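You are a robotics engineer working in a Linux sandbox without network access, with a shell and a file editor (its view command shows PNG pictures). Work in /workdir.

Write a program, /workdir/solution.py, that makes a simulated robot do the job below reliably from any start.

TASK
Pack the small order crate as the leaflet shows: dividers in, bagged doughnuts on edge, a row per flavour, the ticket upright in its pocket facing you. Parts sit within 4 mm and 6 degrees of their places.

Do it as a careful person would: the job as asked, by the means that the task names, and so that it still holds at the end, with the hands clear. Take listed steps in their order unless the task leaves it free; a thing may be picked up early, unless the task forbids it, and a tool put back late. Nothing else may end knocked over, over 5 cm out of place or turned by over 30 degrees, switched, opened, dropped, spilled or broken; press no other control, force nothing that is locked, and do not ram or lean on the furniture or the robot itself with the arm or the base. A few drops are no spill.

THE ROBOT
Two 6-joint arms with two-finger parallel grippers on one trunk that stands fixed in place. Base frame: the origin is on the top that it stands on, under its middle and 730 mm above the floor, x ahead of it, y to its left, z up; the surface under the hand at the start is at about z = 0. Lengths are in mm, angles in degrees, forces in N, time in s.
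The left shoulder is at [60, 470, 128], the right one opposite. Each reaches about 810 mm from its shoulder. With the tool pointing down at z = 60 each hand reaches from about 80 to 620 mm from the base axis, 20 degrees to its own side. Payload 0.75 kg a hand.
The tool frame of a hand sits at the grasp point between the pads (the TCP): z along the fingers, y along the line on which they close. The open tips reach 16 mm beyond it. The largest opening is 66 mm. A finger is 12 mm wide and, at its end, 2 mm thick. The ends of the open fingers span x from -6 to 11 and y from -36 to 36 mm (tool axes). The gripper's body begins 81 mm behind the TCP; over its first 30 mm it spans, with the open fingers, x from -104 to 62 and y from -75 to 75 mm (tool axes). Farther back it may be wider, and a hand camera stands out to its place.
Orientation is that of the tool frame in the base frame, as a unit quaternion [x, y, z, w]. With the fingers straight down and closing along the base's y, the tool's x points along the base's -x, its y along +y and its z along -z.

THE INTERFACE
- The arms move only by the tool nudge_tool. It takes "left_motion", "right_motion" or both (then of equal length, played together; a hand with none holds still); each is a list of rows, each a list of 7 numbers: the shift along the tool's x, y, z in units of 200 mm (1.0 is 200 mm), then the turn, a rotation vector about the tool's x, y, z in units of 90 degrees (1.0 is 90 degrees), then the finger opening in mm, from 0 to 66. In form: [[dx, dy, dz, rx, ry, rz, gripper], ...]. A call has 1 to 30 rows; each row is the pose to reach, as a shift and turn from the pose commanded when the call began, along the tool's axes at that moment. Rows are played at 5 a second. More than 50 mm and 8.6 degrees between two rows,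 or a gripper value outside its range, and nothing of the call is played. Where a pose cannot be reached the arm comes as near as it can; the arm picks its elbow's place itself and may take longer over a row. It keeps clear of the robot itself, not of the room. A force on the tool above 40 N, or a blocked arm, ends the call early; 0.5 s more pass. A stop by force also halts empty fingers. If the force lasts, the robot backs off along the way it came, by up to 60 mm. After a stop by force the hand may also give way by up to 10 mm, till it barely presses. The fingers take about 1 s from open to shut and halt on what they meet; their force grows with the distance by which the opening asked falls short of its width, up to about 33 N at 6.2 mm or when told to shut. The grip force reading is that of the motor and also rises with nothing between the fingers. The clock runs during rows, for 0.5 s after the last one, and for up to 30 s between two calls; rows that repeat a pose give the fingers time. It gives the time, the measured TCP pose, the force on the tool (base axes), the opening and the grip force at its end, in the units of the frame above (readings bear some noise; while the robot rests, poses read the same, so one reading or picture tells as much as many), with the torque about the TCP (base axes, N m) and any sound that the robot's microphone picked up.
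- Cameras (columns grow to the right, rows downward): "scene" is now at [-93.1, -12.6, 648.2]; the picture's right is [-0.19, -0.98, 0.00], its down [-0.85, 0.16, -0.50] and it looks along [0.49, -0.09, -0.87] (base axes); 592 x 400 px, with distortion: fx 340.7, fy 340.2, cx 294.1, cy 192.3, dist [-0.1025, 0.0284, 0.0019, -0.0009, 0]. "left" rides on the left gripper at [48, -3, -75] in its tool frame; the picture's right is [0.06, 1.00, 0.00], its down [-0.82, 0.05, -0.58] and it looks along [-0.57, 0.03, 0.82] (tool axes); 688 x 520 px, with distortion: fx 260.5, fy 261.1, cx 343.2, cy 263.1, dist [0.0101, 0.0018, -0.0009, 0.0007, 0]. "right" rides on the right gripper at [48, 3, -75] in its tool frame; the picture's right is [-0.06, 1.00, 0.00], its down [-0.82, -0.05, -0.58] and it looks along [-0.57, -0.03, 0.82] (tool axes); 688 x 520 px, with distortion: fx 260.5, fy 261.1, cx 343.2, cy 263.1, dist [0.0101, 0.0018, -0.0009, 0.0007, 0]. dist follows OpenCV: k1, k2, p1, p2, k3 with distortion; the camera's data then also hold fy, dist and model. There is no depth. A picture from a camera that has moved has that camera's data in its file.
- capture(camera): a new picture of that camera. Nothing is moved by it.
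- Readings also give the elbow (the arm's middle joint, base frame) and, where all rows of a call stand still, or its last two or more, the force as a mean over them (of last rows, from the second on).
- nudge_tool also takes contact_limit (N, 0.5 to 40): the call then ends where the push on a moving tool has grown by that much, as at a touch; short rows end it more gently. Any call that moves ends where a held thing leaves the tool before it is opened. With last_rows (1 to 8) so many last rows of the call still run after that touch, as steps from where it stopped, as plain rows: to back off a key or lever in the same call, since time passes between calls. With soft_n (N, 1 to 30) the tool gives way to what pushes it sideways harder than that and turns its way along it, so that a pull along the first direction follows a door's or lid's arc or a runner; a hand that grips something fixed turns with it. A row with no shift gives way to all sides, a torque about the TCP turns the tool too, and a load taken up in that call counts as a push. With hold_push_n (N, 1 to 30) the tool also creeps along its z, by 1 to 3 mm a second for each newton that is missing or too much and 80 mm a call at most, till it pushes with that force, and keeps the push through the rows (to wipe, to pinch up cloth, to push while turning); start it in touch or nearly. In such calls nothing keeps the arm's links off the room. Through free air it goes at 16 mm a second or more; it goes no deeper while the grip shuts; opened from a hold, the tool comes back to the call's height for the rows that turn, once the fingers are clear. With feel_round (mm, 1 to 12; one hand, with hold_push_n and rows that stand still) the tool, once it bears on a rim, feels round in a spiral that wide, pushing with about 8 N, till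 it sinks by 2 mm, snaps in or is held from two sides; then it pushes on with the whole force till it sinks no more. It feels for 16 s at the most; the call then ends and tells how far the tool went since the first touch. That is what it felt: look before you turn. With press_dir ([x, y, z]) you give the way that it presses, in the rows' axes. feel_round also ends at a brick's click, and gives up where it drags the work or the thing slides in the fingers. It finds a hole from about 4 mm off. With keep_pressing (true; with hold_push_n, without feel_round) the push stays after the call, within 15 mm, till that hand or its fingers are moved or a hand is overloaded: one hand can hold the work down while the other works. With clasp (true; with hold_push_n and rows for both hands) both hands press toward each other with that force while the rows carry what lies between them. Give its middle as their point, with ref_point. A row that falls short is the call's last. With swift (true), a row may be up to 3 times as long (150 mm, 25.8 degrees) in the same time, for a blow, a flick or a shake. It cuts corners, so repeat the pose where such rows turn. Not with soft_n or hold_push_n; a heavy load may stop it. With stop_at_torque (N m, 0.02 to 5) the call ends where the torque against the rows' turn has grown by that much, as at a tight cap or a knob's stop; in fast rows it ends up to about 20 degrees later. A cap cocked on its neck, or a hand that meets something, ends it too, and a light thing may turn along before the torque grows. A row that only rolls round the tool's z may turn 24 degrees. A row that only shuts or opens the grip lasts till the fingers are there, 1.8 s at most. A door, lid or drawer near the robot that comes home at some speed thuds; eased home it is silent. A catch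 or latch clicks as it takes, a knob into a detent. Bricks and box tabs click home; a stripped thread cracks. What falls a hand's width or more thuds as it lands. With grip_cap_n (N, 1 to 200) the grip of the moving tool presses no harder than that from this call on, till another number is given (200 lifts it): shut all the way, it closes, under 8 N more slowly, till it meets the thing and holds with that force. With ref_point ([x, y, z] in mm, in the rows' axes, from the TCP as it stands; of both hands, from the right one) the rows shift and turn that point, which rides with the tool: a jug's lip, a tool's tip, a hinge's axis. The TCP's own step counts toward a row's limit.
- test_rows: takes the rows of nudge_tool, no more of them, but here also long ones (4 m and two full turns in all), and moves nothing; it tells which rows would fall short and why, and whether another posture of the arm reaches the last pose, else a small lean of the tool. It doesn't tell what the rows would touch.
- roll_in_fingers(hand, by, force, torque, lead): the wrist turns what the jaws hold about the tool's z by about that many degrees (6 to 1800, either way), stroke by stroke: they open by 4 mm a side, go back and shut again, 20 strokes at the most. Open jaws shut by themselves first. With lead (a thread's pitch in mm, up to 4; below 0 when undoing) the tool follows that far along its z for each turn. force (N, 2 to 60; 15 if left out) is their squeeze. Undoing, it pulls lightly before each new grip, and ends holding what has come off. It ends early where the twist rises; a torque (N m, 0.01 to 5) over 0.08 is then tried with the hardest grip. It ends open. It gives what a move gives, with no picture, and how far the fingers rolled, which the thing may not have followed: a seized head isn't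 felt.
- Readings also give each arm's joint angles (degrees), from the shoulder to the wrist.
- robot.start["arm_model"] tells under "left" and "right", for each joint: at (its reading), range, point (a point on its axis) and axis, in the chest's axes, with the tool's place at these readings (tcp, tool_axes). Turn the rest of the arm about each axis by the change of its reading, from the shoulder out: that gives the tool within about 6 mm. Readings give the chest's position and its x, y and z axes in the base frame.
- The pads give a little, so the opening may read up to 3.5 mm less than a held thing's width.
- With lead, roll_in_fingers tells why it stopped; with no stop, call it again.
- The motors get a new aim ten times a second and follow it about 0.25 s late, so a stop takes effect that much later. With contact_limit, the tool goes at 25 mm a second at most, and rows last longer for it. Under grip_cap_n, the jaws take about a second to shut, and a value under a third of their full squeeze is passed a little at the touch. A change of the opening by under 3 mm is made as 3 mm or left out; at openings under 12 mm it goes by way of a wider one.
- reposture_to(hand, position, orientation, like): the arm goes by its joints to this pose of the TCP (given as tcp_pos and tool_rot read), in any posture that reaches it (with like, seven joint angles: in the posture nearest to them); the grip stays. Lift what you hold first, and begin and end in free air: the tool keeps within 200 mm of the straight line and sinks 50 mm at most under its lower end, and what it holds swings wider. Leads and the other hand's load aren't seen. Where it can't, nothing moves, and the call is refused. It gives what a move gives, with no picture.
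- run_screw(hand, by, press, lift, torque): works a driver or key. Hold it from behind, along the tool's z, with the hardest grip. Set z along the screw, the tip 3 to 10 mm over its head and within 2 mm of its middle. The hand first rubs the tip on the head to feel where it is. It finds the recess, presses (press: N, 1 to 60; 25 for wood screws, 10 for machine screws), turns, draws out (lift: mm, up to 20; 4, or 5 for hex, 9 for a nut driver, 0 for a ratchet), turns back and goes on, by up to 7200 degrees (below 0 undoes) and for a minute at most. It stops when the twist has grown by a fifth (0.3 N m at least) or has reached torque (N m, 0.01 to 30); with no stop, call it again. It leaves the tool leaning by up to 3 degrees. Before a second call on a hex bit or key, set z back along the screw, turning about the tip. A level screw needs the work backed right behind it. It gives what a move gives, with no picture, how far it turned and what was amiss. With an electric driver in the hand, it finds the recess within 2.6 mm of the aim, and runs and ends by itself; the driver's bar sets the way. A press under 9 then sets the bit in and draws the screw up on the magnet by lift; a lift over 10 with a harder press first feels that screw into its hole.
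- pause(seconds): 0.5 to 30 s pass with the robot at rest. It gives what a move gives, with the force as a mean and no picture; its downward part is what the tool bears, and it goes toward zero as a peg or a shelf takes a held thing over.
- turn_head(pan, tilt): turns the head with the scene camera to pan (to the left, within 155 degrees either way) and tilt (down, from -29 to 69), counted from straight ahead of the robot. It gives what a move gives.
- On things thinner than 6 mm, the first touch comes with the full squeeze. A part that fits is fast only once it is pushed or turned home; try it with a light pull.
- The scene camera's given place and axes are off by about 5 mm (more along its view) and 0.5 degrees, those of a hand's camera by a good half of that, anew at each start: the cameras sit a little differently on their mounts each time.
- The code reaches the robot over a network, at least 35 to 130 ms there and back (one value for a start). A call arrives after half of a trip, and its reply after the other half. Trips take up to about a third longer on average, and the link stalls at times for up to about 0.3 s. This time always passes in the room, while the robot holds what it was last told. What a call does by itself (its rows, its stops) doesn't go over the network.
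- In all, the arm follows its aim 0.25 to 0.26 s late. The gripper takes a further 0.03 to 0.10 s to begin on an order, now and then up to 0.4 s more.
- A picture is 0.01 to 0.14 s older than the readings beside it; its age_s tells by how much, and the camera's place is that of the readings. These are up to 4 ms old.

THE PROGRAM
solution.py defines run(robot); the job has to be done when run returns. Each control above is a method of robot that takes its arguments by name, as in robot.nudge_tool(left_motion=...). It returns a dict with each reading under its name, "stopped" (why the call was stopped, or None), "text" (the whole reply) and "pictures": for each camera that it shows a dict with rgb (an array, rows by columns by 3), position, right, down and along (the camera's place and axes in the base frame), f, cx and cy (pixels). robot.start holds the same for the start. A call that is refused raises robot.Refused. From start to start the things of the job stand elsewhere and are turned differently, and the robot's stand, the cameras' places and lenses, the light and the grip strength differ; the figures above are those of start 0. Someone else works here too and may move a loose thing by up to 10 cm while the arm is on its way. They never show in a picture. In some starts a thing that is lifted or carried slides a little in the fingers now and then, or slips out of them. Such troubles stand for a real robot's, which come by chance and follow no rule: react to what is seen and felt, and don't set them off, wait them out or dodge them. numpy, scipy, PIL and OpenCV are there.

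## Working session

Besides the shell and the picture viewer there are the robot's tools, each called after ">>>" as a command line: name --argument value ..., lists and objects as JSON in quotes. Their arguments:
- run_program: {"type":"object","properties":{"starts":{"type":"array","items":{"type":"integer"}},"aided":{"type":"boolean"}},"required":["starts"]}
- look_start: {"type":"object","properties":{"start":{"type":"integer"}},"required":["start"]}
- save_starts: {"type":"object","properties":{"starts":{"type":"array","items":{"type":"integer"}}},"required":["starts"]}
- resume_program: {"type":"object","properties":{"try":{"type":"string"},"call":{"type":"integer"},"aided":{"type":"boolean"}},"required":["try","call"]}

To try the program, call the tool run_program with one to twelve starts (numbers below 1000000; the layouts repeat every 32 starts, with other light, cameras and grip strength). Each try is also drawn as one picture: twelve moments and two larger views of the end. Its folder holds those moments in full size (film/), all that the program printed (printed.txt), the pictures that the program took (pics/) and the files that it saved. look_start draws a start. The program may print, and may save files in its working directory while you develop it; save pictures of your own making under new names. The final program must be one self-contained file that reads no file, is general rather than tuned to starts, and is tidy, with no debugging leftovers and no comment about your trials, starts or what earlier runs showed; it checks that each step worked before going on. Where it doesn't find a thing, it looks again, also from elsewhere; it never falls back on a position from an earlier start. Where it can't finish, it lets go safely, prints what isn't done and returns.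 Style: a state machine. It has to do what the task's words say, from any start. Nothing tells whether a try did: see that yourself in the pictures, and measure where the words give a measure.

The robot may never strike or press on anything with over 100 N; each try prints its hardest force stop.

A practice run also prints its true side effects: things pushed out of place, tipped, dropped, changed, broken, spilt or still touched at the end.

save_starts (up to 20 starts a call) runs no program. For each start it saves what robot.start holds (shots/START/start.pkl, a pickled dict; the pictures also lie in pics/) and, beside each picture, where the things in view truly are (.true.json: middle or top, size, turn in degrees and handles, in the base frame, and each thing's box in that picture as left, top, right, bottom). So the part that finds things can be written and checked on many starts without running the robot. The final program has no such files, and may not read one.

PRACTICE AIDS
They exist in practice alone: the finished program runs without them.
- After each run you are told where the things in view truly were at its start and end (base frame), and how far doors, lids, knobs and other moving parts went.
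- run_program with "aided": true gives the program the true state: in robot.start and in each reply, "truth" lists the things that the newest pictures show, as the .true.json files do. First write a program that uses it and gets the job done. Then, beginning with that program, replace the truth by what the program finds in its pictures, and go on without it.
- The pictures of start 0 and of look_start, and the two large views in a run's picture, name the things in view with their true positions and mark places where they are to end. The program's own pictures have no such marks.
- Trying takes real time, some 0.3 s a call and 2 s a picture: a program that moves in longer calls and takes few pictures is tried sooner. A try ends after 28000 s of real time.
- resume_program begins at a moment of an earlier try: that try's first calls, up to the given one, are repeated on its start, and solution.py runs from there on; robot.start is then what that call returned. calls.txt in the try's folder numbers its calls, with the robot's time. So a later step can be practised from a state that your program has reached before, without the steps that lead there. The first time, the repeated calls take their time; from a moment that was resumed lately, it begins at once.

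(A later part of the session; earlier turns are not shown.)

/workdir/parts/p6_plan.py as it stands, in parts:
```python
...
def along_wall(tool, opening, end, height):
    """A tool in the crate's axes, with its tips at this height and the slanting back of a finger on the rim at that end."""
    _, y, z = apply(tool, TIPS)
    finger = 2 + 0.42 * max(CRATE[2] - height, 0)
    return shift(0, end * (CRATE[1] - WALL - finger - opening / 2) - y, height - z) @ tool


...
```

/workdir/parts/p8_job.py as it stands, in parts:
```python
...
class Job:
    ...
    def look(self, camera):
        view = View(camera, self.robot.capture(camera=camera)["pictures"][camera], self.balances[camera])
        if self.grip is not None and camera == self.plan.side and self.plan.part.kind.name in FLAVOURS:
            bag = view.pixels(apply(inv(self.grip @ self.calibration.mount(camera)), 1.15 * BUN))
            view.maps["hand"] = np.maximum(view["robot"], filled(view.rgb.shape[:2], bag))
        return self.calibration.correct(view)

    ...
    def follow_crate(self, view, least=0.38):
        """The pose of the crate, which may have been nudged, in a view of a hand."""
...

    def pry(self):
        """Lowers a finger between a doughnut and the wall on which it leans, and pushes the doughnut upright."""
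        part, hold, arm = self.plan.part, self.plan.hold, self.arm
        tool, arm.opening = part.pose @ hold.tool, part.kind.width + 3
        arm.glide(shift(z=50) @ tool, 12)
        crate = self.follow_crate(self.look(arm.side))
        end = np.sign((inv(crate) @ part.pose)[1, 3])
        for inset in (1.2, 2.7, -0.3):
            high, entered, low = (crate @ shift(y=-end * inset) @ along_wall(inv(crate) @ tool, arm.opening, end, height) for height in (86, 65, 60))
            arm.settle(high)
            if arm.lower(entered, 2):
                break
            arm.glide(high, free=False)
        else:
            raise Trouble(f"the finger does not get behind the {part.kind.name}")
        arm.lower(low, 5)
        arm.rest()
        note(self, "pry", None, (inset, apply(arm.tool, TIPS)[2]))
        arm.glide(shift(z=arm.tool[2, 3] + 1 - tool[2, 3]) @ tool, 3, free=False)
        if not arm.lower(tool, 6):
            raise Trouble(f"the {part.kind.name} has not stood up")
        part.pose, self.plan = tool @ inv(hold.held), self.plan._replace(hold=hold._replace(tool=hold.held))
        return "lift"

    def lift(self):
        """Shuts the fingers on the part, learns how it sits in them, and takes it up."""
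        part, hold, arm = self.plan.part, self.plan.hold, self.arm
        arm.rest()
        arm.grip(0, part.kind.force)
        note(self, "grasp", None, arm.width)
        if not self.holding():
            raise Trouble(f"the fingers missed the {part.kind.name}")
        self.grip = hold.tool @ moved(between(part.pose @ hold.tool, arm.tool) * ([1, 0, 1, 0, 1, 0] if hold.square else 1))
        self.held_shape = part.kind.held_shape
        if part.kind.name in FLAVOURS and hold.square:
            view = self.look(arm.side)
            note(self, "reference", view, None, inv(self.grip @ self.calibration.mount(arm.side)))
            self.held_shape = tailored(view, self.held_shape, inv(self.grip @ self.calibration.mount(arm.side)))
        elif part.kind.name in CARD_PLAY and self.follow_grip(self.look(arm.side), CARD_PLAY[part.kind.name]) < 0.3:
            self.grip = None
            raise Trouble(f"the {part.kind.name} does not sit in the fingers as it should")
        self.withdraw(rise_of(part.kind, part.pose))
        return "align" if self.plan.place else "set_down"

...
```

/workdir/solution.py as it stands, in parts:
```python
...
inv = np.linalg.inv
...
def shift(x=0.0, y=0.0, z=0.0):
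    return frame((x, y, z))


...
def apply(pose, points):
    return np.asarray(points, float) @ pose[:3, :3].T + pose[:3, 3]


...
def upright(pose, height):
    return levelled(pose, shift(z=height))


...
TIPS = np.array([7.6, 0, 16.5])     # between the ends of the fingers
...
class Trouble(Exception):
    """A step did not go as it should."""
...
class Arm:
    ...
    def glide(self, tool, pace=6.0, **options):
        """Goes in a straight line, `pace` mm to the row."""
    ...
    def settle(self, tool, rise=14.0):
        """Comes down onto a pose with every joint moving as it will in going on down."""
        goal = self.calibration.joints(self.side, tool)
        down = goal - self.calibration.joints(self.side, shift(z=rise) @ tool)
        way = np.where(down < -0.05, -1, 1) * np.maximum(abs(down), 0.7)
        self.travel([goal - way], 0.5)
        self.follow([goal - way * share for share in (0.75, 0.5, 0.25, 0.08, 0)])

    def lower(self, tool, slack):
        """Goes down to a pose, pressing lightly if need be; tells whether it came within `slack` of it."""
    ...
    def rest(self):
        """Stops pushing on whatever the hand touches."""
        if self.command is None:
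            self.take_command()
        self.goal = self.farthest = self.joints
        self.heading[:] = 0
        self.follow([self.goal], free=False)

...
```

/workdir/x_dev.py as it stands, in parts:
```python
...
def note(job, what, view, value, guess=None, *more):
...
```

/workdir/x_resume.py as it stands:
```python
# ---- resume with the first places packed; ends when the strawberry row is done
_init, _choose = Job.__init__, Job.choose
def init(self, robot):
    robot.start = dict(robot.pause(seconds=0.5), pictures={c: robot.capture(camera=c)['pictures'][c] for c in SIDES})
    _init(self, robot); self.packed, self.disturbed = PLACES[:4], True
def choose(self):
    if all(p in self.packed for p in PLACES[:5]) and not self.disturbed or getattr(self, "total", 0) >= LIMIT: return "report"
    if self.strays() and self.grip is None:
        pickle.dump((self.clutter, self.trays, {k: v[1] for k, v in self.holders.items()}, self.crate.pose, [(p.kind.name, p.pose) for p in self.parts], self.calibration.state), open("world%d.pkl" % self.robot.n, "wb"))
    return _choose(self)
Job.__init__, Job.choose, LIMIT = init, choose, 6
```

```bash
cd /workdir && cat parts/p7_arm.py; sed -n 283,530p parts/p8_job.py
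```

```text
# ---------------------------------------------------------------------------- moving an arm

class Trouble(Exception):
    """A step did not go as it should."""


class Stopped(Trouble):
    """A move ended early."""


class Slipped(Stopped):
    """A move ended because the held thing left the fingers."""


class Arm:
    """Moves one arm through joint angles, with commands that lead by what the soft joints lag."""
    ROW = np.array([200.0, 200, 200, 90, 90, 90])

    def __init__(self, robot, side, calibration):
        self.robot, self.side, self.calibration = robot, side, calibration
        self.reply, self.command, self.guessing = robot.start, None, False
        self.opening = float(np.clip(self.width, 0, 66))
        self.goal = self.joints
        self.heading = np.zeros(6, int)
        self.farthest = self.goal
        self.trim = np.zeros((3, 6))

    @property
    def joints(self):
        return joints_at(self.side, reading_of(self.reply, self.side))

    @property
    def tool(self):
        return self.calibration.tool(self.side, self.joints)

    @property
    def width(self):
        return self.reply[f"{self.side}_grip_width"]

    @property
    def posture(self):
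        """The joint angles from which the next move starts."""
        return self.joints if self.command is None else self.goal

    def lag(self, joints, heading):
        """How far the joints come to rest from their command, by the way in which they last moved."""
        shoulder, *others = links(self.side, joints)
        radii = [(link[:2, 3] - shoulder[:2, 3]) @ (shoulder[1, 1], -shoulder[0, 1]) for link in others]
        lever = np.dot(radii, (0.5, 0.6, 0.4)) / 500
        up = np.array([-0.17, -0.8 + 0.95 * lever, -0.05, -0.22, -0.2, -0.27]) + self.trim[1]
        down = np.array([0.22, 0.65 + 1.6 * lever, 0.85, 0.22, 0.35, 0.27]) + self.trim[-1]
        return (up + down) / 2 + heading * (up - down) / 2

    def take_command(self):
        """Makes the commanded pose known, which it is not at first or after a stop; close to the robot it is guessed."""
        self.goal = self.farthest = self.joints
        self.heading[:] = 0
        self.command = tool_at(self.side, self.goal - self.lag(self.goal, 0))
        try:
            self.reply = self.robot.reposture_to(hand=self.side, position=self.command[:3, 3].tolist(),
                                                 orientation=Rotation.from_matrix(self.command[:3, :3]).as_quat().tolist(),
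                                                 like=list(self.reply[f"{self.side}_joint angles"]))
            self.guessing = False
        except self.robot.Refused:
            self.command, self.guessing = tool_at(self.side, self.goal), True

    def rows(self, poses):
        return [[*(between(self.command, pose) / self.ROW).tolist(), self.opening] for pose in poses]

    def send(self, poses, **options):
        """Plays commanded poses, in as many rows and calls as they need."""
        steps = []
        for start, end in zip([self.command] + poses, poses):
            change = between(start, end)
            count = int(max(norm(change[:3]) / 48, norm(change[3:]) / 8.3)) + 1
            steps += [start @ moved(change * (k + 1) / count) for k in range(count)]
        for first in range(0, len(steps), 30):
            batch = steps[first:first + 30]
            rows, self.command = self.rows(batch), None
            self.play(rows, **options)
            self.command = batch[-1]

    def play(self, rows, **options):
        self.reply = self.robot.nudge_tool(**{f"{self.side}_motion": rows}, **options)
        reasons = [f"{key}: {value}" for key, value in self.reply.items() if value and (key == "stopped" or "reach" in key or "short" in key)]
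        if reasons:
            text = f"the {self.side} arm was stopped ({'; '.join(reasons)})"
            raise Slipped(text) if "held thing" in text else Stopped(text)

    def lead(self, path):
        """The commanded poses for these joint angles, and how far each joint runs one way at their end."""
        if self.command is None:
            self.take_command()
        poses, runs = [], np.zeros(6)
        for joints in np.clip(path, JOINT_LOW, JOINT_HIGH):
            onward = (joints - self.farthest) * self.heading > 0
            turning = ~onward & (abs(joints - self.farthest) > 0.06)
            self.heading = np.where(turning, np.sign(joints - self.farthest), self.heading).astype(int)
            self.farthest = np.where(onward | turning, joints, self.farthest)
            runs = np.where(turning, 0, runs) + abs(joints - self.goal)
            self.goal = joints
            poses.append(tool_at(self.side, joints - self.lag(joints, self.heading * (runs > 0.06))))
        return poses, runs

    def follow(self, path, free=True, **options):
        """Goes through these joint angles; in `free` air the miss at the end corrects the lag."""
        poses, runs = self.lead(path)
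        self.send(poses, **options)
        if free:
            self.trim[self.heading, np.arange(6)] += 0.3 * np.clip(self.joints - self.goal, -0.5, 0.5) * (runs > 0.5)

    def travel(self, postures, pace=1.0):
        """Goes through postures with a soft start and end."""
        if self.command is None or self.guessing:
            self.take_command()
        postures = np.array([self.goal, *postures])
        lengths = np.r_[0, np.cumsum([np.linalg.norm((b - a) / [3.5, 4, 5, 8, 6, 7]) + 1e-6 for a, b in zip(postures, postures[1:])])]
        count = int(lengths[-1] / pace) + 5
        speeds = np.minimum(1, np.minimum(np.arange(1, count + 1) / 3, (np.arange(count, 0, -1) / 4) ** 2))
        marks = np.cumsum(speeds) / speeds.sum() * lengths[-1]
        self.follow(np.array([np.interp(marks, lengths, angles) for angles in postures.T]).T)

    def glide(self, tool, pace=6.0, **options):
        """Goes in a straight line, `pace` mm to the row."""
        if self.command is None:
            self.take_command()
        start = self.calibration.tool(self.side, self.goal)
        change = between(start, tool)
        count = int(max(norm(change[:3]), 4 * norm(change[3:])) / pace) + 1
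        shares = np.r_[np.arange(1, count), count - 0.35, count] / count
        self.follow([self.calibration.joints(self.side, start @ moved(change * share)) for share in shares], **options)

    def settle(self, tool, rise=14.0):
        """Comes down onto a pose with every joint moving as it will in going on down."""
        goal = self.calibration.joints(self.side, tool)
        down = goal - self.calibration.joints(self.side, shift(z=rise) @ tool)
        way = np.where(down < -0.05, -1, 1) * np.maximum(abs(down), 0.7)
        self.travel([goal - way], 0.5)
        self.follow([goal - way * share for share in (0.75, 0.5, 0.25, 0.08, 0)])

    def lower(self, tool, slack):
        """Goes down to a pose, pressing lightly if need be; tells whether it came within `slack` of it."""
        for press in (1, 5, 9):
            try:
                self.glide(shift(z=-press) @ tool, 4, free=False, contact_limit=12)
            except Stopped as stop:
                if isinstance(stop, Slipped):
                    return False
            if self.tool[2, 3] - tool[2, 3] < slack:
                return True
        return False

    def stroke(self, way, push, narrowing=0):
        """Presses down on what is under the fingers and goes this way along the table; half way, the fingers narrow."""
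        start, still = self.calibration.tool(self.side, self.goal), self.rows([self.command] * 8)
        shares = np.r_[np.zeros(6), np.linspace(0, 0.5, 9), np.linspace(0.5, 1, 9), np.ones(6)]
        poses = self.lead([self.calibration.joints(self.side, frame(way * share) @ start) for share in shares])[0]
        rows = self.rows(poses[:15])
        self.opening -= narrowing
        rows, down, self.command = rows + self.rows(poses[15:]), -self.command[2, :3], None
        with suppress(Stopped):
            for batch in (still, rows):
                self.play(batch, hold_push_n=push, press_dir=down.tolist(), grip_cap_n=6)

    def allows(self, tools):
        """Whether these poses are within the joints' ranges and the robot itself would go through them."""
        path = [self.calibration.joints(self.side, tool) for tool in tools]
        if not all(within_limits(joints) for joints in path):
            return False
        rows = self.rows([tool_at(self.side, joints - self.lag(joints, 0)) for joints in path])
        return not any("short" in key for key in self.robot.test_rows(**{f"{self.side}_motion": rows}))

    def rest(self):
        """Stops pushing on whatever the hand touches."""
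        if self.command is None:
            self.take_command()
        self.goal = self.farthest = self.joints
        self.heading[:] = 0
        self.follow([self.goal], free=False)

    def pause(self, seconds):
        self.reply = self.robot.pause(seconds=seconds)

    def grip(self, opening, force=200):
        if self.command is None:
            self.take_command()
        self.opening = float(opening)
        self.send([self.command] * 2, grip_cap_n=force)
        return self.width



    def spot_doughnuts(self, before, known):
        """Finds the doughnuts that stand where they stood `before`; one that seems new is only suspected."""
        new = []
        for flavour in FLAVOURS:
            for pose in self.spot(self.wanted(flavour), 35, known, find_doughnuts, flavour):
                same = [old for old in before if old.kind.name == flavour and gap(old.pose, pose) < 18]
                if same or not before or flavour == "blueberry":
                    raised = any(covers(TRAY, tray, pose) for tray in self.trays)
                    self.parts += same[:1] or [Part(KINDS[flavour], upright(pose, 36 + TRAY[0, 2] * raised))]
                else:
                    new.append((flavour, pose[:3, 3]))
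        self.suspect([(200 * (flavour not in self.missing()), spot) for flavour, spot in new])

    def suspect(self, leads):
        """Picks the spots to examine, from pairs of a doubt (mm) and a spot, and from whatever looks like a bun."""
        for view in self.views:
            mark_strays(view, self.doughnuts())
            leads += [(200 if view.camera == "scene" else 400, spot) for spot in blobs(view, "stray", 35, 400, 9000)
                      if self.clutter[tuple(cells_of(spot))] < 140]
        leads = [(doubt + min((norm((spot - trace)[:2]) for trace in self.traces), default=0), spot)
                 for doubt, spot in leads + [(370, trace) for trace in self.traces]]
        ranks = [Fit(frame(spot), None, -doubt - 600 * sum(norm((spot - other)[:2]) < 45 for other in self.cleared), 0) for doubt, spot in leads]
        self.suspects = [rank.pose[:3, 3] for rank in distinct(ranks, 45)[:5]]

    def map_table(self):
        """Finds the loose things in the views, and how high the rest may be."""
        self.views = [self.calibration.correct(view) for view in self.views]
        before, self.parts = self.parts, [part for part in self.parts if part.fallen or self.over_crate(part.pose)]
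        known = [part.pose for part in self.parts] + [self.crate.pose @ place.pose for place in self.packed]
        self.trays = self.spot(0, 160, [], find_trays, self.crate.pose)
        self.spot_doughnuts(before, known)
        count = self.lacking("divider")
        for pose in self.spot(1, 100, [self.crate.pose], find_dividers, count)[:1] if count else []:
            self.parts += [Part(KINDS["divider"], pose @ shift(y=offset)) for offset in divider_offsets(count)]
            if count == 2:
                self.holders["divider"] = DIVIDER_HOLDER, pose
        others = known + [part.pose for part in self.parts] + [pose for name, (_, pose) in self.holders.items() if name != "ticket"]
        for pose in self.spot(1, 42, others, find_tickets)[:1] if self.lacking("ticket") else []:
            self.parts.append(Part(KINDS["ticket"], pose @ turn(2, 180 * (yaw_of(pose) > 0))))
            self.holders["ticket"] = TICKET_BLOCK, pose
        self.clutter = thinned(self.clutter, self.views, self.bodies()) if before else clutter_of(self.views, self.bodies())
        note(self, "map", None, None)

    # ------------------------------------------------------------------ moving

    def go(self, side, joints):
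        """Moves an arm through the open, once the other is out of its way."""
        for arm, end in [(other, HOME) for other in self.arms.values() if other.side != side] + [(self.arms[side], joints)]:
            if abs(arm.posture - end).max() > 0.5:
                arm.travel(self.planner().route(arm.side, arm.posture, end, self.load if arm.side == self.plan.side else NO_LOAD))

    def go_to(self, side, tool):
        self.go(side, self.calibration.joints(side, tool))

    def above(self, tool, rise):
        high = self.planner().above(self.plan.side, tool, rise, self.load)[1]
        if high is None:
            raise Trouble("the place is out of reach")
        return high

    def withdraw(self, rise, way=Z):
        """Goes straight out from between things, then on to the height for carrying."""
        start = frame(35 * way) @ self.calibration.tool(self.plan.side, self.arm.posture)
        self.arm.glide(start, 5, free=False)
        high = self.planner().above(self.plan.side, start, rise - 35 * way[2], self.load)[1]
        self.arm.glide(shift(z=rise - 35 * way[2]) @ start if high is None else high, 12)

    def hover(self, pose):
        """Brings the held part to a pose, ready to go on straight down."""
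        for _ in range(3):
            self.arm.settle(pose @ self.grip)
            miss = change_of(inv(pose) @ self.arm.tool @ inv(self.grip))
            if abs(miss[1]) < 0.7 and abs(miss[0]) < 1.1:
                break
        note(self, "hover", None, miss)

    def find_slot(self, pose):
        """Lowers the held card into its holder."""
        for aim in (pose @ shift(*dither) for dither in DITHER):
            self.arm.glide(aim @ shift(z=40) @ self.grip, 8, free=False)
            self.hover(aim @ shift(z=25))
            if self.arm.lower(aim @ self.grip, 7):
                break
            self.arm.rest()

    def view_of(self, side, middle, distance, tilt, lean, roll):
        """Takes a view of a point with a hand that is, as far as it can be, tilted across its arm and leant along it.

        Close to the arm's foot the hand is turned round, to look back at the point from farther out.
        """
        way = middle - SHOULDERS[side]
        base = frame(middle) @ turn(2, np.arctan2(way[1], way[0]) / RAD)
        turns = [(0, turn(2, roll) @ shift(x=25)), *((4, turn(2, angle) @ shift(x=100)) for angle in (-150, -100, 100, 150))]
        poses = [(cost + ((leant - lean) / 30) ** 2 + 3 * (1 - share), base @ turn(0, tilt * share) @ turn(1, -leant) @ DOWN @ turned @ shift(z=-distance))
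                 for cost, turned in turns for leant in range(-20, 65, 5) for share in (1, 0.5, 0)]
        self.go(side, self.planner().easiest(side, poses))
        return self.look(side)

    def view_crate(self, side, tilt=0, roll=0):
        return self.view_of(side, apply(self.crate.pose, 40 * Z), 190, tilt, 0, roll)

    def nearest_first(self):
        return sorted(SIDES, key=lambda side: gap(frame(SHOULDERS[side]), self.crate.pose))

    # ------------------------------------------------------------------ the states

    def start(self):
        for arm in self.arms.values():
            arm.travel([np.r_[arm.goal[0], TUCKED, arm.goal[5]], HOME])
        return "survey"

    def survey(self):
        if self.clutter is not None:
            self.go(SIDES[0], HOME)
        self.look_around(thoroughly=self.troubles > 2)
        if self.crate_astray:
            return "seek_crate"
        self.spot_crate()
        if not self.calibrated:
            self.clutter = clutter_of(self.views, self.bodies())
            return "calibrate"
        if self.grip is None:
            self.map_table()
        return "choose"

    def calibrate(self):
        """Each hand looks at its fingers and, from three sides, at the crate."""
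        pocket = 0
        for side in self.nearest_first():
            sightings = 0
            for tilt, roll, opening in ((0, 0, 66), (14, 50, 41), (-14, -50, 54), (10, -25, 66), (-10, 25, 48)):
                if sightings < 3:
                    self.arms[side].opening = opening
                    view = self.view_crate(side, tilt, roll)
                    self.see_fingers(view, self.arms[side].width)
                    self.views.append(view)
                    crate = self.see_crate(view, 0.55, 9)
                    if crate is not None:
                        sightings += 1
                        pocket += pocket_side(view, crate)
            if sightings < 2:
                raise Trouble(f"the {side} camera does not make out the crate")
        note(self, "pocket", None, pocket)
        self.calibration.state[Calibration.CRATE][2] += 180 * (pocket < 0)
        self.crate.pose, self.calibrated = self.calibration.crate(), True
        self.map_table()
        return "choose"

    def seek_crate(self):
        """Sees how a crate lies that has got away from the fingers: it may have come down any way round, or on something."""
        head_views = self.views[:len(HEAD_TURNS[0])]
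        seeds = [seed for view in head_views for seed in rectangles(view, 130, 102, 70, 6, self.calibration.crate())]
        self.crate.pose = find_dropped_crate(head_views, seeds).pose
        side = self.nearest_first()[0]
        self.arms[side].opening = 66
        views = [self.view_crate(side, tilt, roll) for tilt, roll in ((0, 0), (14, 50), (-14, -50))]
        found = find_dropped_crate(views, [self.crate.pose])
        note(self, "dropped", None, (found.share, found.pose[:3, 3], found.pose[2, :2] * 57, yaw_of(found.pose), [pocket_side(view, found.pose) for view in views]))
        if found.share < 0.4:
            raise Trouble("the crate is not in sight")
        pose = found.pose @ turn(2, 180 * (sum(pocket_side(view, found.pose) for view in views) < 0))
        self.crate_astray = apply(pose, CRATE_PIECES[0])[:, 2].max() > WALL + 6
        self.calibration.set_crate(pose if self.crate_astray else upright(pose, 0), 2, 1)
        self.crate.pose, self.views = self.calibration.crate(), self.views + views
        if self.crate_astray:    # what it hides is taken to be where it was
            self.clutter = thinned(self.clutter, self.views, self.bodies(self.crate))
        else:
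            self.map_table()
        return "choose"

    def choose(self):
        places, strays = self.open_places(), self.strays()
        self.plans += 1
        if places and self.plans > MOST_PLANS:
            return "give_up"
        if self.grip is not None:
            return self.choose_for_held()
        self.plan = NO_PLAN
        if self.crate_astray:
            plan = self.planner(self.crate).turning(self.crate, self.parts)
        elif self.suspects and self.missing():
            return "examine"
        elif strays:
            plan = self.choose_in_crate(strays[0])
        elif not places or self.disturbed and self.packed:
            return "inspect"
        else:
            plan = self.choose_part(places)
            if not self.packed and (plan.cost > HOPELESS or abs(wrap(yaw_of(self.crate.pose) - POCKET_FAR)) > 15):
                plan = self.planner(self.crate).turning(self.crate, self.parts)
        note(self, "plan", None, plan)
        if plan.cost > HOPELESS + 3 * self.troubles:
            raise Trouble("no arm can make the next move")
        self.plan, self.misses = plan, 0
        return "approach"

    def choose_part(self, places):
        """A fallen doughnut comes first, unless it is hard to get at."""
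        kind, crate = places[0].kind, self.crate.pose
        parts = [part for part in self.parts if part.kind is kind or part.fallen and self.wanted(part.kind.name)]
        if not parts:
            raise Trouble(f"no {kind.name} is in sight")
        plan = cheapest(self.planner(part).righting(part, crate) for part in parts if part.fallen)
        standing_parts = [part for part in parts if not part.fallen]
        if plan.cost > 4 * RELAY_COST and standing_parts:
            move = self.planner().next_move(standing_parts, places, crate)
            if move.cost > 6 * RELAY_COST and kind.name in FLAVOURS:
                move = cheapest([move, *(self.planner(part).freeing(part) for part in standing_parts)])
            return move if move.cost < max(plan.cost, HOPELESS) else plan
        return plan

    def choose_in_crate(self, part):
        """Deals with a part that is loose in the crate; doughnuts that lean on the wall or hem a fallen one in go first."""
        def hems_in(pose):
            return (abs((pose - part.pose)[:3, 3] @ crate[:3, :3]) < (35, 85, 45)).all()

        crate, planner, places = self.crate.pose, self.planner(part), self.free_places(part)
        for other in self.strays():
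            if other.kind.name in FLAVOURS and wall_at(crate, other.pose) and hems_in(other.pose) and part.pose[2, 3] < 50:
                plan = self.planner(other).prying(other, crate)
                if plan.cost < HOPELESS:
                    return plan
        if not part.fallen:
            return planner.next_move([part], places, crate) if places else planner.clearing(part, crate)
        plans = [planner.righting(part, crate)]
        if plans[0].cost > 5 * RELAY_COST:
            for place in self.packed[:]:
                if place.kind.name in FLAVOURS and hems_in(crate @ place.pose):
                    self.unpack(place, crate @ place.pose)
            plans += [self.planner(other).clearing(other, crate) for other in self.parts if not other.fallen and hems_in(other.pose)]
        return cheapest(plans)

    def choose_for_held(self):
        """Packs what is in the hand if it can; else a doughnut goes to a stop, and anything else back to where it stood."""
        planner, held = self.planner(), self.plan._replace(cost=0, hold=self.plan.hold._replace(tool=self.grip, held=self.grip))
        plan = cheapest(planner.packing([held], place, self.crate.pose) for place in self.free_places(held.part))
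        if plan.cost < HOPELESS and held.hold.square and self.may_retry():
            self.plan = plan._replace(hold=self.plan.hold)
            return "align"
        if self.plan.place or held.part is self.crate:
            self.distrust_hold(4)
            self.plan = self.plan._replace(goal=held.part.pose, place=None)
        if held.part.kind.name in FLAVOURS:
            stop = planner.relay([held], places_of(held.part.kind)[0], self.crate.pose)
            self.plan = self.plan._replace(goal=stop.goal if stop.cost < HOPELESS else self.plan.goal)
        return "set_down"
```

```bash
cd /workdir && sed -n 30,135p runs/072_start401/notes.txt | grep -v -E "^\[[0-9]+\] (crate|map|fingers)|^ " | cut -c1-170 | head -60; sed -n 455,525p parts/p6_plan.py
```

```text
[32] misfit [ 0.9  0.4 -0.   0.1 -0.  -0.1]
[32] check the right divider 0.49 score 0.48 [ 0.9  0.6 -0.3] true-err [-1.2 -1.1 -0.6 -0. ] tilt 0
[32] misfit [-1.5 -6.9  0.   0.  -0.  -4.3]
[32] check the near strawberry doughnut 0.17 score 0.10 [-1.6 -1.2 -0.5] true-err [-0.1  9.6 -2.5 -1. ] tilt 15
[32] misfit [ 1.  -0.8 -0.   0.   0.  -0.1]
[32] check the middle strawberry doughnut 0.09 score 0.03 [ 0.  -0.8 -0.1] true-err [ 1.7  7.9  5.3 -1. ] tilt 57
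[32] TROUBLE inspect: the middle strawberry doughnut is not in its place
[46] examine strawberry [223.1  19. ] score 0.39 share 0.55 (array([223. ,  35.6,  34.1]), array([-4.6, 83.6, 54.7]), 'TRUE [227.  36.  34.] tilt 57 yaw 91.0')
[46] plan strawberry [168.4  34.7] right lean 0 True grasp rest 1 cost 0.6 [ 490. -340.] true-err [ 0.3 -0.6 -2.5 -4.8] tilt 15
[50] part 0.42 score 0.38 [ 1.6 -4.9  0.  -0.   0.   2.1] true-err [ 1.5 -5.6 -2.5 -2.7] tilt 15
[53] part 0.31 score 0.26 [ 0.2 -1.   0.  -0.   0.   0.2] true-err [ 1.7 -6.6 -2.5 -2.5] tilt 15
[57] wedge 1.2
[60] grasp 40.9
[65] held 0.57 [ 1.5 -2.3 -1.4] slid +31.8 [ 1.5 -2.3 -1.4] true-err [ 0.7 -1.3  0.7 -0.5] tilt 1
[65] carried true-err [ 2.9 -0.7 -1.7 -0.2] tilt 1
[71] plan strawberry [223.   35.6] left lean 0 False scoop rest 1 cost 5.0 [ 70. 110.] true-err [ 1.4 -3.   2.1  2. ] tilt 68
[74] part 0.49 score 0.36 [-3.  -0.9  1.  -0.   0.2  0.1] true-err [-1.6 -4.5  2.1  2.1] tilt 68
[77] part 0.39 score 0.30 [-0.1  0.2 -0.3  0.  -0.5 -0.4] true-err [-1.7 -4.2  2.1  1.5] tilt 68
[81] stroke [-5.4  7.9 31.9 -0.1 -0.9 -0.1]
[83] scoop 51.3
[85] scoop 40.8
[88] TROUBLE scoop: the left arm was stopped (stopped: stopped in row 5 (left hand): the held thing left the tool; the commanded pose is now the measured one)
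[108] examine strawberry [243.7  32.9] score 0.47 share 0.57 (array([250.7,  33.3,  32.9]), array([10.1, 90.6, 41.2]), 'TRUE [253.  33.  32.] tilt 62 yaw 86.0')
[108] plan strawberry [250.7  33.3] left lean 0 False scoop rest 1 cost 5.8 [ 70. 110.] true-err [0.1 2.4 0.9 3.4] tilt 62
[110] part 0.49 score 0.42 [-0.4 -0.   0.2 -0.1 -1.3 -0.6] true-err [-0.3  2.2  0.9  2.1] tilt 62
[113] part 0.43 score 0.34 [-0.3  0.1 -0.1  0.   0.4  0.2] true-err [-0.6  2.3  0.9  2.5] tilt 62
[117] stroke [ 2.8 18.6 23.1  0.7  0.9 -0.3]
[119] scoop 56.6
[121] scoop 56.5
[127] TROUBLE set_down: the left arm was stopped (stopped: stopped in row 24 (left hand): the held thing left the tool; the commanded pose is now the measured one)
[188] examine strawberry [ 68.3 119.8] score 0.07 share 0.21 (array([ 20.4,  49.4, 114.5]), array([ -1.7,  74.9, -66.2]), 'TRUE [  90. -107.   21.] tilt 90 yaw 170.0')
[194] examine strawberry [250.7  32.6] score 0.08 share 0.24 (array([329.1, -60.4, 130.6]), array([  3.8,  71. , -70.3]), 'TRUE [  90. -107.   21.] tilt 90 yaw 170.0')
[203] examine strawberry [  89.3 -101.4] score 0.54 share 0.62 (array([  85.5, -109. ,   21.8]), array([-14.9,  98.9,  -0.4]), 'TRUE [  90. -107.   21.] tilt 90 yaw 170.0
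[207] misfit [-0.1 -0.6 -0.1  0.1  0.  -0.2]
[207] check the left divider 0.54 score 0.54 [ 0.1 -0.4 -0.3] true-err [-0.8 -0.2 -0.6 -0.1] tilt 0
[207] misfit [ 0.3  0.2 -0.   0.1  0.  -0.1]
[207] check the right divider 0.51 score 0.50 [ 0.3  0.4 -0.3] true-err [-0.5 -1.1 -0.7 -0.1] tilt 0
[207] plan strawberry [  85.5 -109. ] right lean 0 False scoop rest 1 cost 6.6 [  70. -100.] true-err [ 4.1  2.7  0.8 -8.4] tilt 90
[209] part 0.53 score 0.42 [ 0.6  0.  -0.8  0.   6.   0. ] true-err [ 4.8  3.4  0.8 -3.6] tilt 90
[212] part 0.37 score 0.29 [-0.6  0.   0.8 -0.   0.3  0. ] true-err [ 4.2  2.7  0.8 -3.4] tilt 90
[216] stroke [  2.1 -22.1  31.4  -0.9   0.5   0.1]
[218] scoop 54.1
[220] scoop 52.6
[223] TROUBLE scoop: the right arm was stopped (stopped: stopped in row 6 (right hand): the held thing left the tool; the commanded pose is now the measured one)
        for first, second in product(firsts, SIDES):
            stretch = sum(((norm((spots - SHOULDERS[side])[:, :2], axis=1) - 380) / 150) ** 4 for side in (first.side, second))
            carried = norm(spots - first.part.pose[:3, 3], axis=1) / (200 if first.hold.state == "scoop" else 1000)
            risk = ramp(space, 90, 50) + 2 * ramp(self.room.inland(spots), 200, 50) + carried
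            rank = np.where(space > 50, stretch + 3 * risk, np.inf)
            for k, yaw in product(np.argsort(rank)[:4], (0, 45, 90, 135)):
                plan = self.setting_down(first, standing(*spots[k, :2], 36, yaw)) if rank[k] < np.inf else NO_PLAN
                if plan.cost + risk[k] < cheapest(plans).cost:
                    plans.append(plan._replace(cost=plan.cost + risk[k] + self.onward(second, Part(place.kind, plan.goal), place, crate).cost))
        return cheapest(plans)

    def clearing(self, part, crate):
        """The best way to put a standing doughnut somewhere else."""
        return self.relay(self.takings(part, DOUGHNUT_HOLDS), places_of(part.kind)[0], crate)

    def next_move(self, parts, places, crate):
        """The easiest move of the best pairing of parts and places."""
        takings = [self.square_takings(part) for part in parts]
        plans = [[self.packing(ways, place, crate) for place in places] for ways in takings]
        costs = np.array([[min(plan.cost, HOPELESS, 2 * RELAY_COST + cheapest(ways).cost) for plan in row]
                          for ways, row in zip(takings, plans)])
        i, j = min(zip(*linear_sum_assignment(costs)), key=lambda pair: plans[pair[0]][pair[1]].cost)
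        if plans[i][j].cost > RELAY_COST and places[j].kind.name in FLAVOURS:
            relay = self.relay(self.takings(parts[i], DOUGHNUT_HOLDS), places[j], crate)
            if relay.cost + RELAY_COST < plans[i][j].cost:
                return relay
        return plans[i][j]

    def dragging(self, part, lifts):
        """The best way to slide a doughnut to where it can be taken, or else into easier reach, if that beats these takings."""
        on_top = [hold for hold in DRAG_HOLDS if part.pose[2, :3] @ apply(hold.tool, TIPS) > 22]
        first, bound = cheapest(self.takings(part, on_top)), cheapest(lifts).cost
        space = signed_distance(self.room.heights > part.foot + LOW + 2)
        rim = apply(part.pose, list(product(np.linspace(-33, 33, 5), (-16, 16), np.linspace(-33, 33, 5))))
        least = np.clip(space[tuple(cells_of(rim).T)].min() - 2, 0, 4)
        holds = [hold for hold in (FALLEN_HOLDS if part.fallen else DOUGHNUT_HOLDS) if (part.pose @ hold.tool)[2, 2] < -0.9]
        plans = []
        for angle in range(0, 360 * (first.cost < min(bound, HOPELESS)), 30):
            for length in range(20, 150, 20):
                step = turn(2, angle) @ shift(x=length) @ turn(2, -angle)
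                goal = step @ part.pose
                off_table = self.room.inland(goal[:3, 3]) < min(60, self.room.inland(part.pose[:3, 3]))
                if off_table or space[tuple(cells_of(apply(step, rim)).T)].min() < least:
                    break
                stretch = abs(gap(goal, frame(SHOULDERS[first.side])) - 380)
                onward = min(cheapest(self.takings(Part(part.kind, goal), holds)).cost, 18 + stretch / 25)
                cost = first.cost + length / 60 + self.on_table(first.side, part.kind, goal, first.hold.tool) + onward
                plans.append(first._replace(cost=cost, goal=goal))
        return cheapest(plan for plan in plans if plan.cost < bound)

    def righting(self, part, crate):
        """The best next move toward standing a fallen doughnut up."""
        lifts = self.takings(part, FALLEN_HOLDS)
        drag = self.dragging(part, lifts)
        return drag if drag.side else self.relay(lifts, places_of(part.kind)[0], crate)

    def prying(self, part, crate):
        """The best way to take a doughnut off the end wall on which it leans, and out of the crate."""
        stood, takings = stood_up(crate, part.pose), []
        for side, hold in product(SIDES, FALLEN_HOLDS):
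            tool = stood @ hold.tool
            if hold.state == "grasp" and abs(tool[2, 1]) < 0.01 and tilt_of(-tool[:3, 2]) < 25:
                pry = hold._replace(tool=inv(part.pose) @ tool, state="pry")
                takings.append(Plan(hold.cost + self.on_table(side, part.kind, stood, hold.tool), side, part, pry, None, None))
        return self.relay(takings, places_of(part.kind)[0], crate)

    def freeing(self, part):
        """The best way to get a standing doughnut out of a corner."""
        return self.dragging(part, self.takings(part, DOUGHNUT_HOLDS))

    def swinging(self, plan):
```

```bash
cd /workdir && export OMP_NUM_THREADS=1 OPENBLAS_NUM_THREADS=1 && PYTHONPATH=. python - <<'EOF'
from sub import sub
s=open('parts/p8_job.py').read()
a=s.index('    def pry(self):'); b=s.index('    def lift(self):')
new='''    def pry(self):
        """Wedges a finger between a doughnut and the wall on which it leans, which tips the doughnut upright."""
        part, hold, arm = self.plan.part, self.plan.hold, self.arm
        tool, arm.opening = part.pose @ hold.tool, part.kind.width + 3
        arm.glide(shift(z=50) @ tool, 12)
        crate = self.follow_crate(self.look(arm.side))
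        end = np.sign((inv(crate) @ part.pose)[1, 3])
        for inset in (1.2, 2.7, -0.3):
            high, entered, low = (crate @ shift(y=-end * inset) @ along_wall(inv(crate) @ tool, arm.opening, end, height) for height in (86, 65, 52))
            arm.settle(high)
            if arm.lower(entered, 2) and arm.lower(low, 5):
                note(self, "pry", None, (inset, apply(arm.tool, TIPS)[2]))
                part.pose, self.plan = tool @ inv(hold.held), self.plan._replace(hold=hold._replace(tool=hold.held))
                return "lift"
            note(self, "pry", None, ("no", inset, apply(arm.tool, TIPS)[2]))
            arm.rest()
            arm.glide(high, free=False)
        raise Trouble(f"the finger does not get behind the {part.kind.name}")

'''
open('parts/p8_job.py','w').write(s[:a]+new+s[b:])
EOF
sed -i 's/init, choose, 6$/init, choose, 22/' x_resume.py && python build.py x_dev.py x_resume.py && python -c "import ast;ast.parse(open('solution.py').read())"
```

```text
(no output)
```

>>> resume_program --try "069_start401" --call 231 --aided true

```text
start 401: the program ran to its end; ended at 1286 s after 338 calls; force stops 0; side effects: none; picture: runs/075_start401/film.png
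truly, at the start (base frame, mm): small order crate middle [209.0, -47.0, 37.0], turned 176.0 degrees; sealed strawberry doughnut middle [216.0, 145.0, 40.0], turned -92.0 degrees; sealed strawberry doughnut middle [402.0, 416.0, 36.0], turned -53.0 degrees; sealed strawberry doughnut middle [402.0, 42.0, 36.0], turned -176.0 degrees; sealed chocolate doughnut middle [49.0, 328.0, 36.0], turned -31.0 degrees; sealed chocolate doughnut middle [356.0, 335.0, 36.0], turned 3.0 degrees; sealed chocolate doughnut middle [396.0, -115.0, 36.0], turned -147.0 degrees; sealed pineapple doughnut middle [97.0, 230.0, 36.0], turned 135.0 degrees; sealed pineapple doughnut middle [75.0, -200.0, 36.0], turned -170.0 degrees; sealed pineapple doughnut middle [80.0, -327.0, 36.0], turned -146.0 degrees; crate divider middle [309.0, -416.0, 46.0], turned -65.0 degrees; crate divider middle [326.0, -452.0, 46.0], turned -65.0 degrees; order ticket middle [251.0, 363.0, 39.0], turned -88.0 degrees; sealed blueberry doughnut middle [273.0, 142.0, 40.0], turned -92.0 degrees; divider holder middle [317.0, -434.0, 13.0], turned -65.0 degrees; sealed blueberry doughnut middle [335.0, -309.0, 40.0], turned -90.0 degrees
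truly, at the end (base frame, mm): small order crate middle [219.0, -34.0, 37.0], turned -86.0 degrees; sealed strawberry doughnut middle [153.0, 45.0, 40.0], turned 94.0 degrees; sealed strawberry doughnut middle [210.0, 48.0, 40.0], turned 94.0 degrees; sealed strawberry doughnut middle [267.0, 53.0, 40.0], turned 94.0 degrees; sealed chocolate doughnut middle [356.0, 335.0, 36.0], turned 3.0 degrees; sealed chocolate doughnut middle [396.0, -115.0, 36.0], turned -147.0 degrees; sealed pineapple doughnut middle [97.0, 230.0, 36.0], turned 135.0 degrees; sealed pineapple doughnut middle [75.0, -200.0, 36.0], turned -170.0 degrees; sealed pineapple doughnut middle [80.0, -327.0, 36.0], turned -146.0 degrees; crate divider middle [219.0, -75.0, 42.0], turned -86.0 degrees; crate divider middle [213.0, 7.0, 42.0], turned -86.0 degrees; order ticket middle [251.0, 363.0, 39.0], turned -88.0 degrees; sealed blueberry doughnut middle [273.0, 142.0, 40.0], turned -92.0 degrees; ribbed steel tray middle [275.0, 184.0, 8.0], turned -92.0 degrees; leaflet middle [562.0, -8.0, 133.0], turned -88.0 degrees; divider holder middle [317.0, -434.0, 13.0], turned -65.0 degrees
[32] TROUBLE inspect: the middle strawberry doughnut is not in its place
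[214] TROUBLE insert: the strawberry has left the fingers
[253] TROUBLE set_down: the left arm was stopped (stopped: stopped in row 9 (left hand): the held thing left the t
Not done: the near chocolate doughnut, the middle chocolate doughnut, the far chocolate doughnut, the near pineapple doughnut, the middle pineapple doughnut, the far pineapple doughnut, the ticket.
0.8/0 1.1/0 0.8/0 0.9/0 0.9/0 249.5/61 197.8/61 149.9/61 119.4/84 168.2/84 221.0/84 397.5/2
cpu 110
```

```bash
cd /workdir && grep -n -E "pry|TROUBLE|\] grasp |\] plan " runs/075_start401/notes.txt | cut -c1-150 | head -30
```

```text
36:[32] TROUBLE inspect: the middle strawberry doughnut is not in its place
51:[46] plan strawberry [168.6  35.1] right lean -0 False pry rest 1 cost 0.6 [ 490. -340.] true-err [-0.1 -0.4 -2.5 -3.8] tilt 15
54:[57] pry (1.2, np.float64(54.944517028686036))
55:[59] grasp 40.8
57:[68] plan strawberry [223.1  35.5] left lean 0 False scoop rest 1 cost 5.1 [ 70. 110.] true-err [ 0.5 -2.9  2.   1.5] tilt 70
72:[103] plan strawberry [ 94.9 109.1] left lean 45 False grasp rest 1 cost 4.2 [490. 470.] true-err [  1.9  -2.1   0.  -69.2] tilt 90
75:[115] grasp 42.7
78:[131] plan strawberry [490.9 482.3] left lean -45 False grasp rest 1 cost 4.9 [490. 500.] true-err [  2.4  -2.8   0.9 -68.6] tilt 90
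81:[142] grasp 40.8
87:[162] plan strawberry [ 490.6 -339.6] right lean 0 True grasp rest 1 cost 0.0 the near strawberry doughnut true-err [ 2.4 -0.4  0.  -0.1] tilt 0
90:[173] grasp 40.8
101:[189] plan strawberry [485.8 325.6] left lean 0 True grasp rest 1 cost 0.0 the middle strawberry doughnut true-err [-2.2  0.6  0.   2.6] tilt 0
104:[201] grasp 40.8
114:[214] TROUBLE insert: the strawberry has left the fingers
128:[233] plan strawberry [230.1  51.1] left lean 0 False scoop rest 1 cost 9.7 [490. 320.] true-err [ 1.1  0.9  1.1 -0.4] tilt 64
138:[253] TROUBLE set_down: the left arm was stopped (stopped: stopped in row 9 (left hand): the held thing left the tool; the commanded pose is now t
150:[285] plan strawberry [477.  507.3] left lean 0 True grasp rest 1 cost 0.0 the middle strawberry doughnut true-err [ 3.8 -0.8  0.6 -0.3] tilt 0
153:[296] grasp 40.8
164:[312] plan strawberry [491.8 320.8] left lean 0 True grasp rest 1 cost 0.0 the far strawberry doughnut true-err [1.  2.1 1.  1. ] tilt 0
167:[322] grasp 40.7
```

>>> resume_program --try "069_start401" --call 960 --aided true

```text
start 401: the program ran to its end; ended at 4918 s after 1006 calls; force stops 0; side effects: none; picture: runs/076_start401/film.png
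truly, at the start (base frame, mm): small order crate middle [209.0, -47.0, 37.0], turned 176.0 degrees; sealed strawberry doughnut middle [216.0, 145.0, 40.0], turned -92.0 degrees; sealed strawberry doughnut middle [402.0, 416.0, 36.0], turned -53.0 degrees; sealed strawberry doughnut middle [402.0, 42.0, 36.0], turned -176.0 degrees; sealed chocolate doughnut middle [49.0, 328.0, 36.0], turned -31.0 degrees; sealed chocolate doughnut middle [356.0, 335.0, 36.0], turned 3.0 degrees; sealed chocolate doughnut middle [396.0, -115.0, 36.0], turned -147.0 degrees; sealed pineapple doughnut middle [97.0, 230.0, 36.0], turned 135.0 degrees; sealed pineapple doughnut middle [75.0, -200.0, 36.0], turned -170.0 degrees; sealed pineapple doughnut middle [80.0, -327.0, 36.0], turned -146.0 degrees; crate divider middle [309.0, -416.0, 46.0], turned -65.0 degrees; crate divider middle [326.0, -452.0, 46.0], turned -65.0 degrees; order ticket middle [251.0, 363.0, 39.0], turned -88.0 degrees; sealed blueberry doughnut middle [273.0, 142.0, 40.0], turned -92.0 degrees; divider holder middle [317.0, -434.0, 13.0], turned -65.0 degrees; sealed blueberry doughnut middle [335.0, -309.0, 40.0], turned -90.0 degrees
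truly, at the end (base frame, mm): small order crate middle [263.0, -44.0, 37.0], turned -95.0 degrees; sealed strawberry doughnut middle [205.0, 42.0, 40.0], turned 85.0 degrees; sealed strawberry doughnut middle [261.0, 40.0, 38.0], turned 85.0 degrees; sealed strawberry doughnut middle [488.0, 325.0, 36.0], turned 180.0 degrees; sealed chocolate doughnut middle [49.0, 328.0, 36.0], turned -31.0 degrees; sealed chocolate doughnut middle [356.0, 335.0, 36.0], turned 3.0 degrees; sealed chocolate doughnut middle [396.0, -115.0, 36.0], turned -147.0 degrees; sealed pineapple doughnut middle [97.0, 230.0, 36.0], turned 135.0 degrees; sealed pineapple doughnut middle [75.0, -200.0, 36.0], turned -170.0 degrees; sealed pineapple doughnut middle [80.0, -327.0, 36.0], turned -146.0 degrees; crate divider middle [257.0, -85.0, 42.0], turned -95.0 degrees; crate divider middle [263.0, -2.0, 42.0], turned -95.0 degrees; order ticket middle [251.0, 363.0, 39.0], turned -88.0 degrees; sealed blueberry doughnut middle [273.0, 142.0, 40.0], turned -92.0 degrees; ribbed steel tray middle [275.0, 184.0, 8.0], turned -92.0 degrees; piston middle [398.0, 550.0, 62.0], turned -90.0 degrees
[31] TROUBLE inspect: the middle strawberry doughnut is not in its place
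[84] TROUBLE pry: the finger does not get behind the strawberry
[142] TROUBLE pry: the finger does not get behind the strawberry
[246] TROUBLE pry: the finger does not get behind the strawberry
[341] TROUBLE pry: the finger does not get behind the strawberry
[432] TROUBLE pry: the finger does not get behind the strawberry
[529] TROUBLE pry: the finger does not get behind the strawberry
[626] TROUBLE pry: the finger does not get behind the strawberry
[722] TROUBLE pry: the finger does not get behind the strawberry
[819] TROUBLE pry: the finger does not get behind the strawberry
[915] TROUBLE pry: the finger does not get behind the strawberry
[1006] TROUBLE pry: the finger does not get behind the strawberry
^^^^^^^^^^^^^^^^
SystemError: dev limit

0.8/0 1.3/0 5.4/38 6.0/44 62.8/44 207.8/52 154.0/52 103.8/52 143.9/75 192.0/75 243.9/75 430.8/7
cpu 577
```

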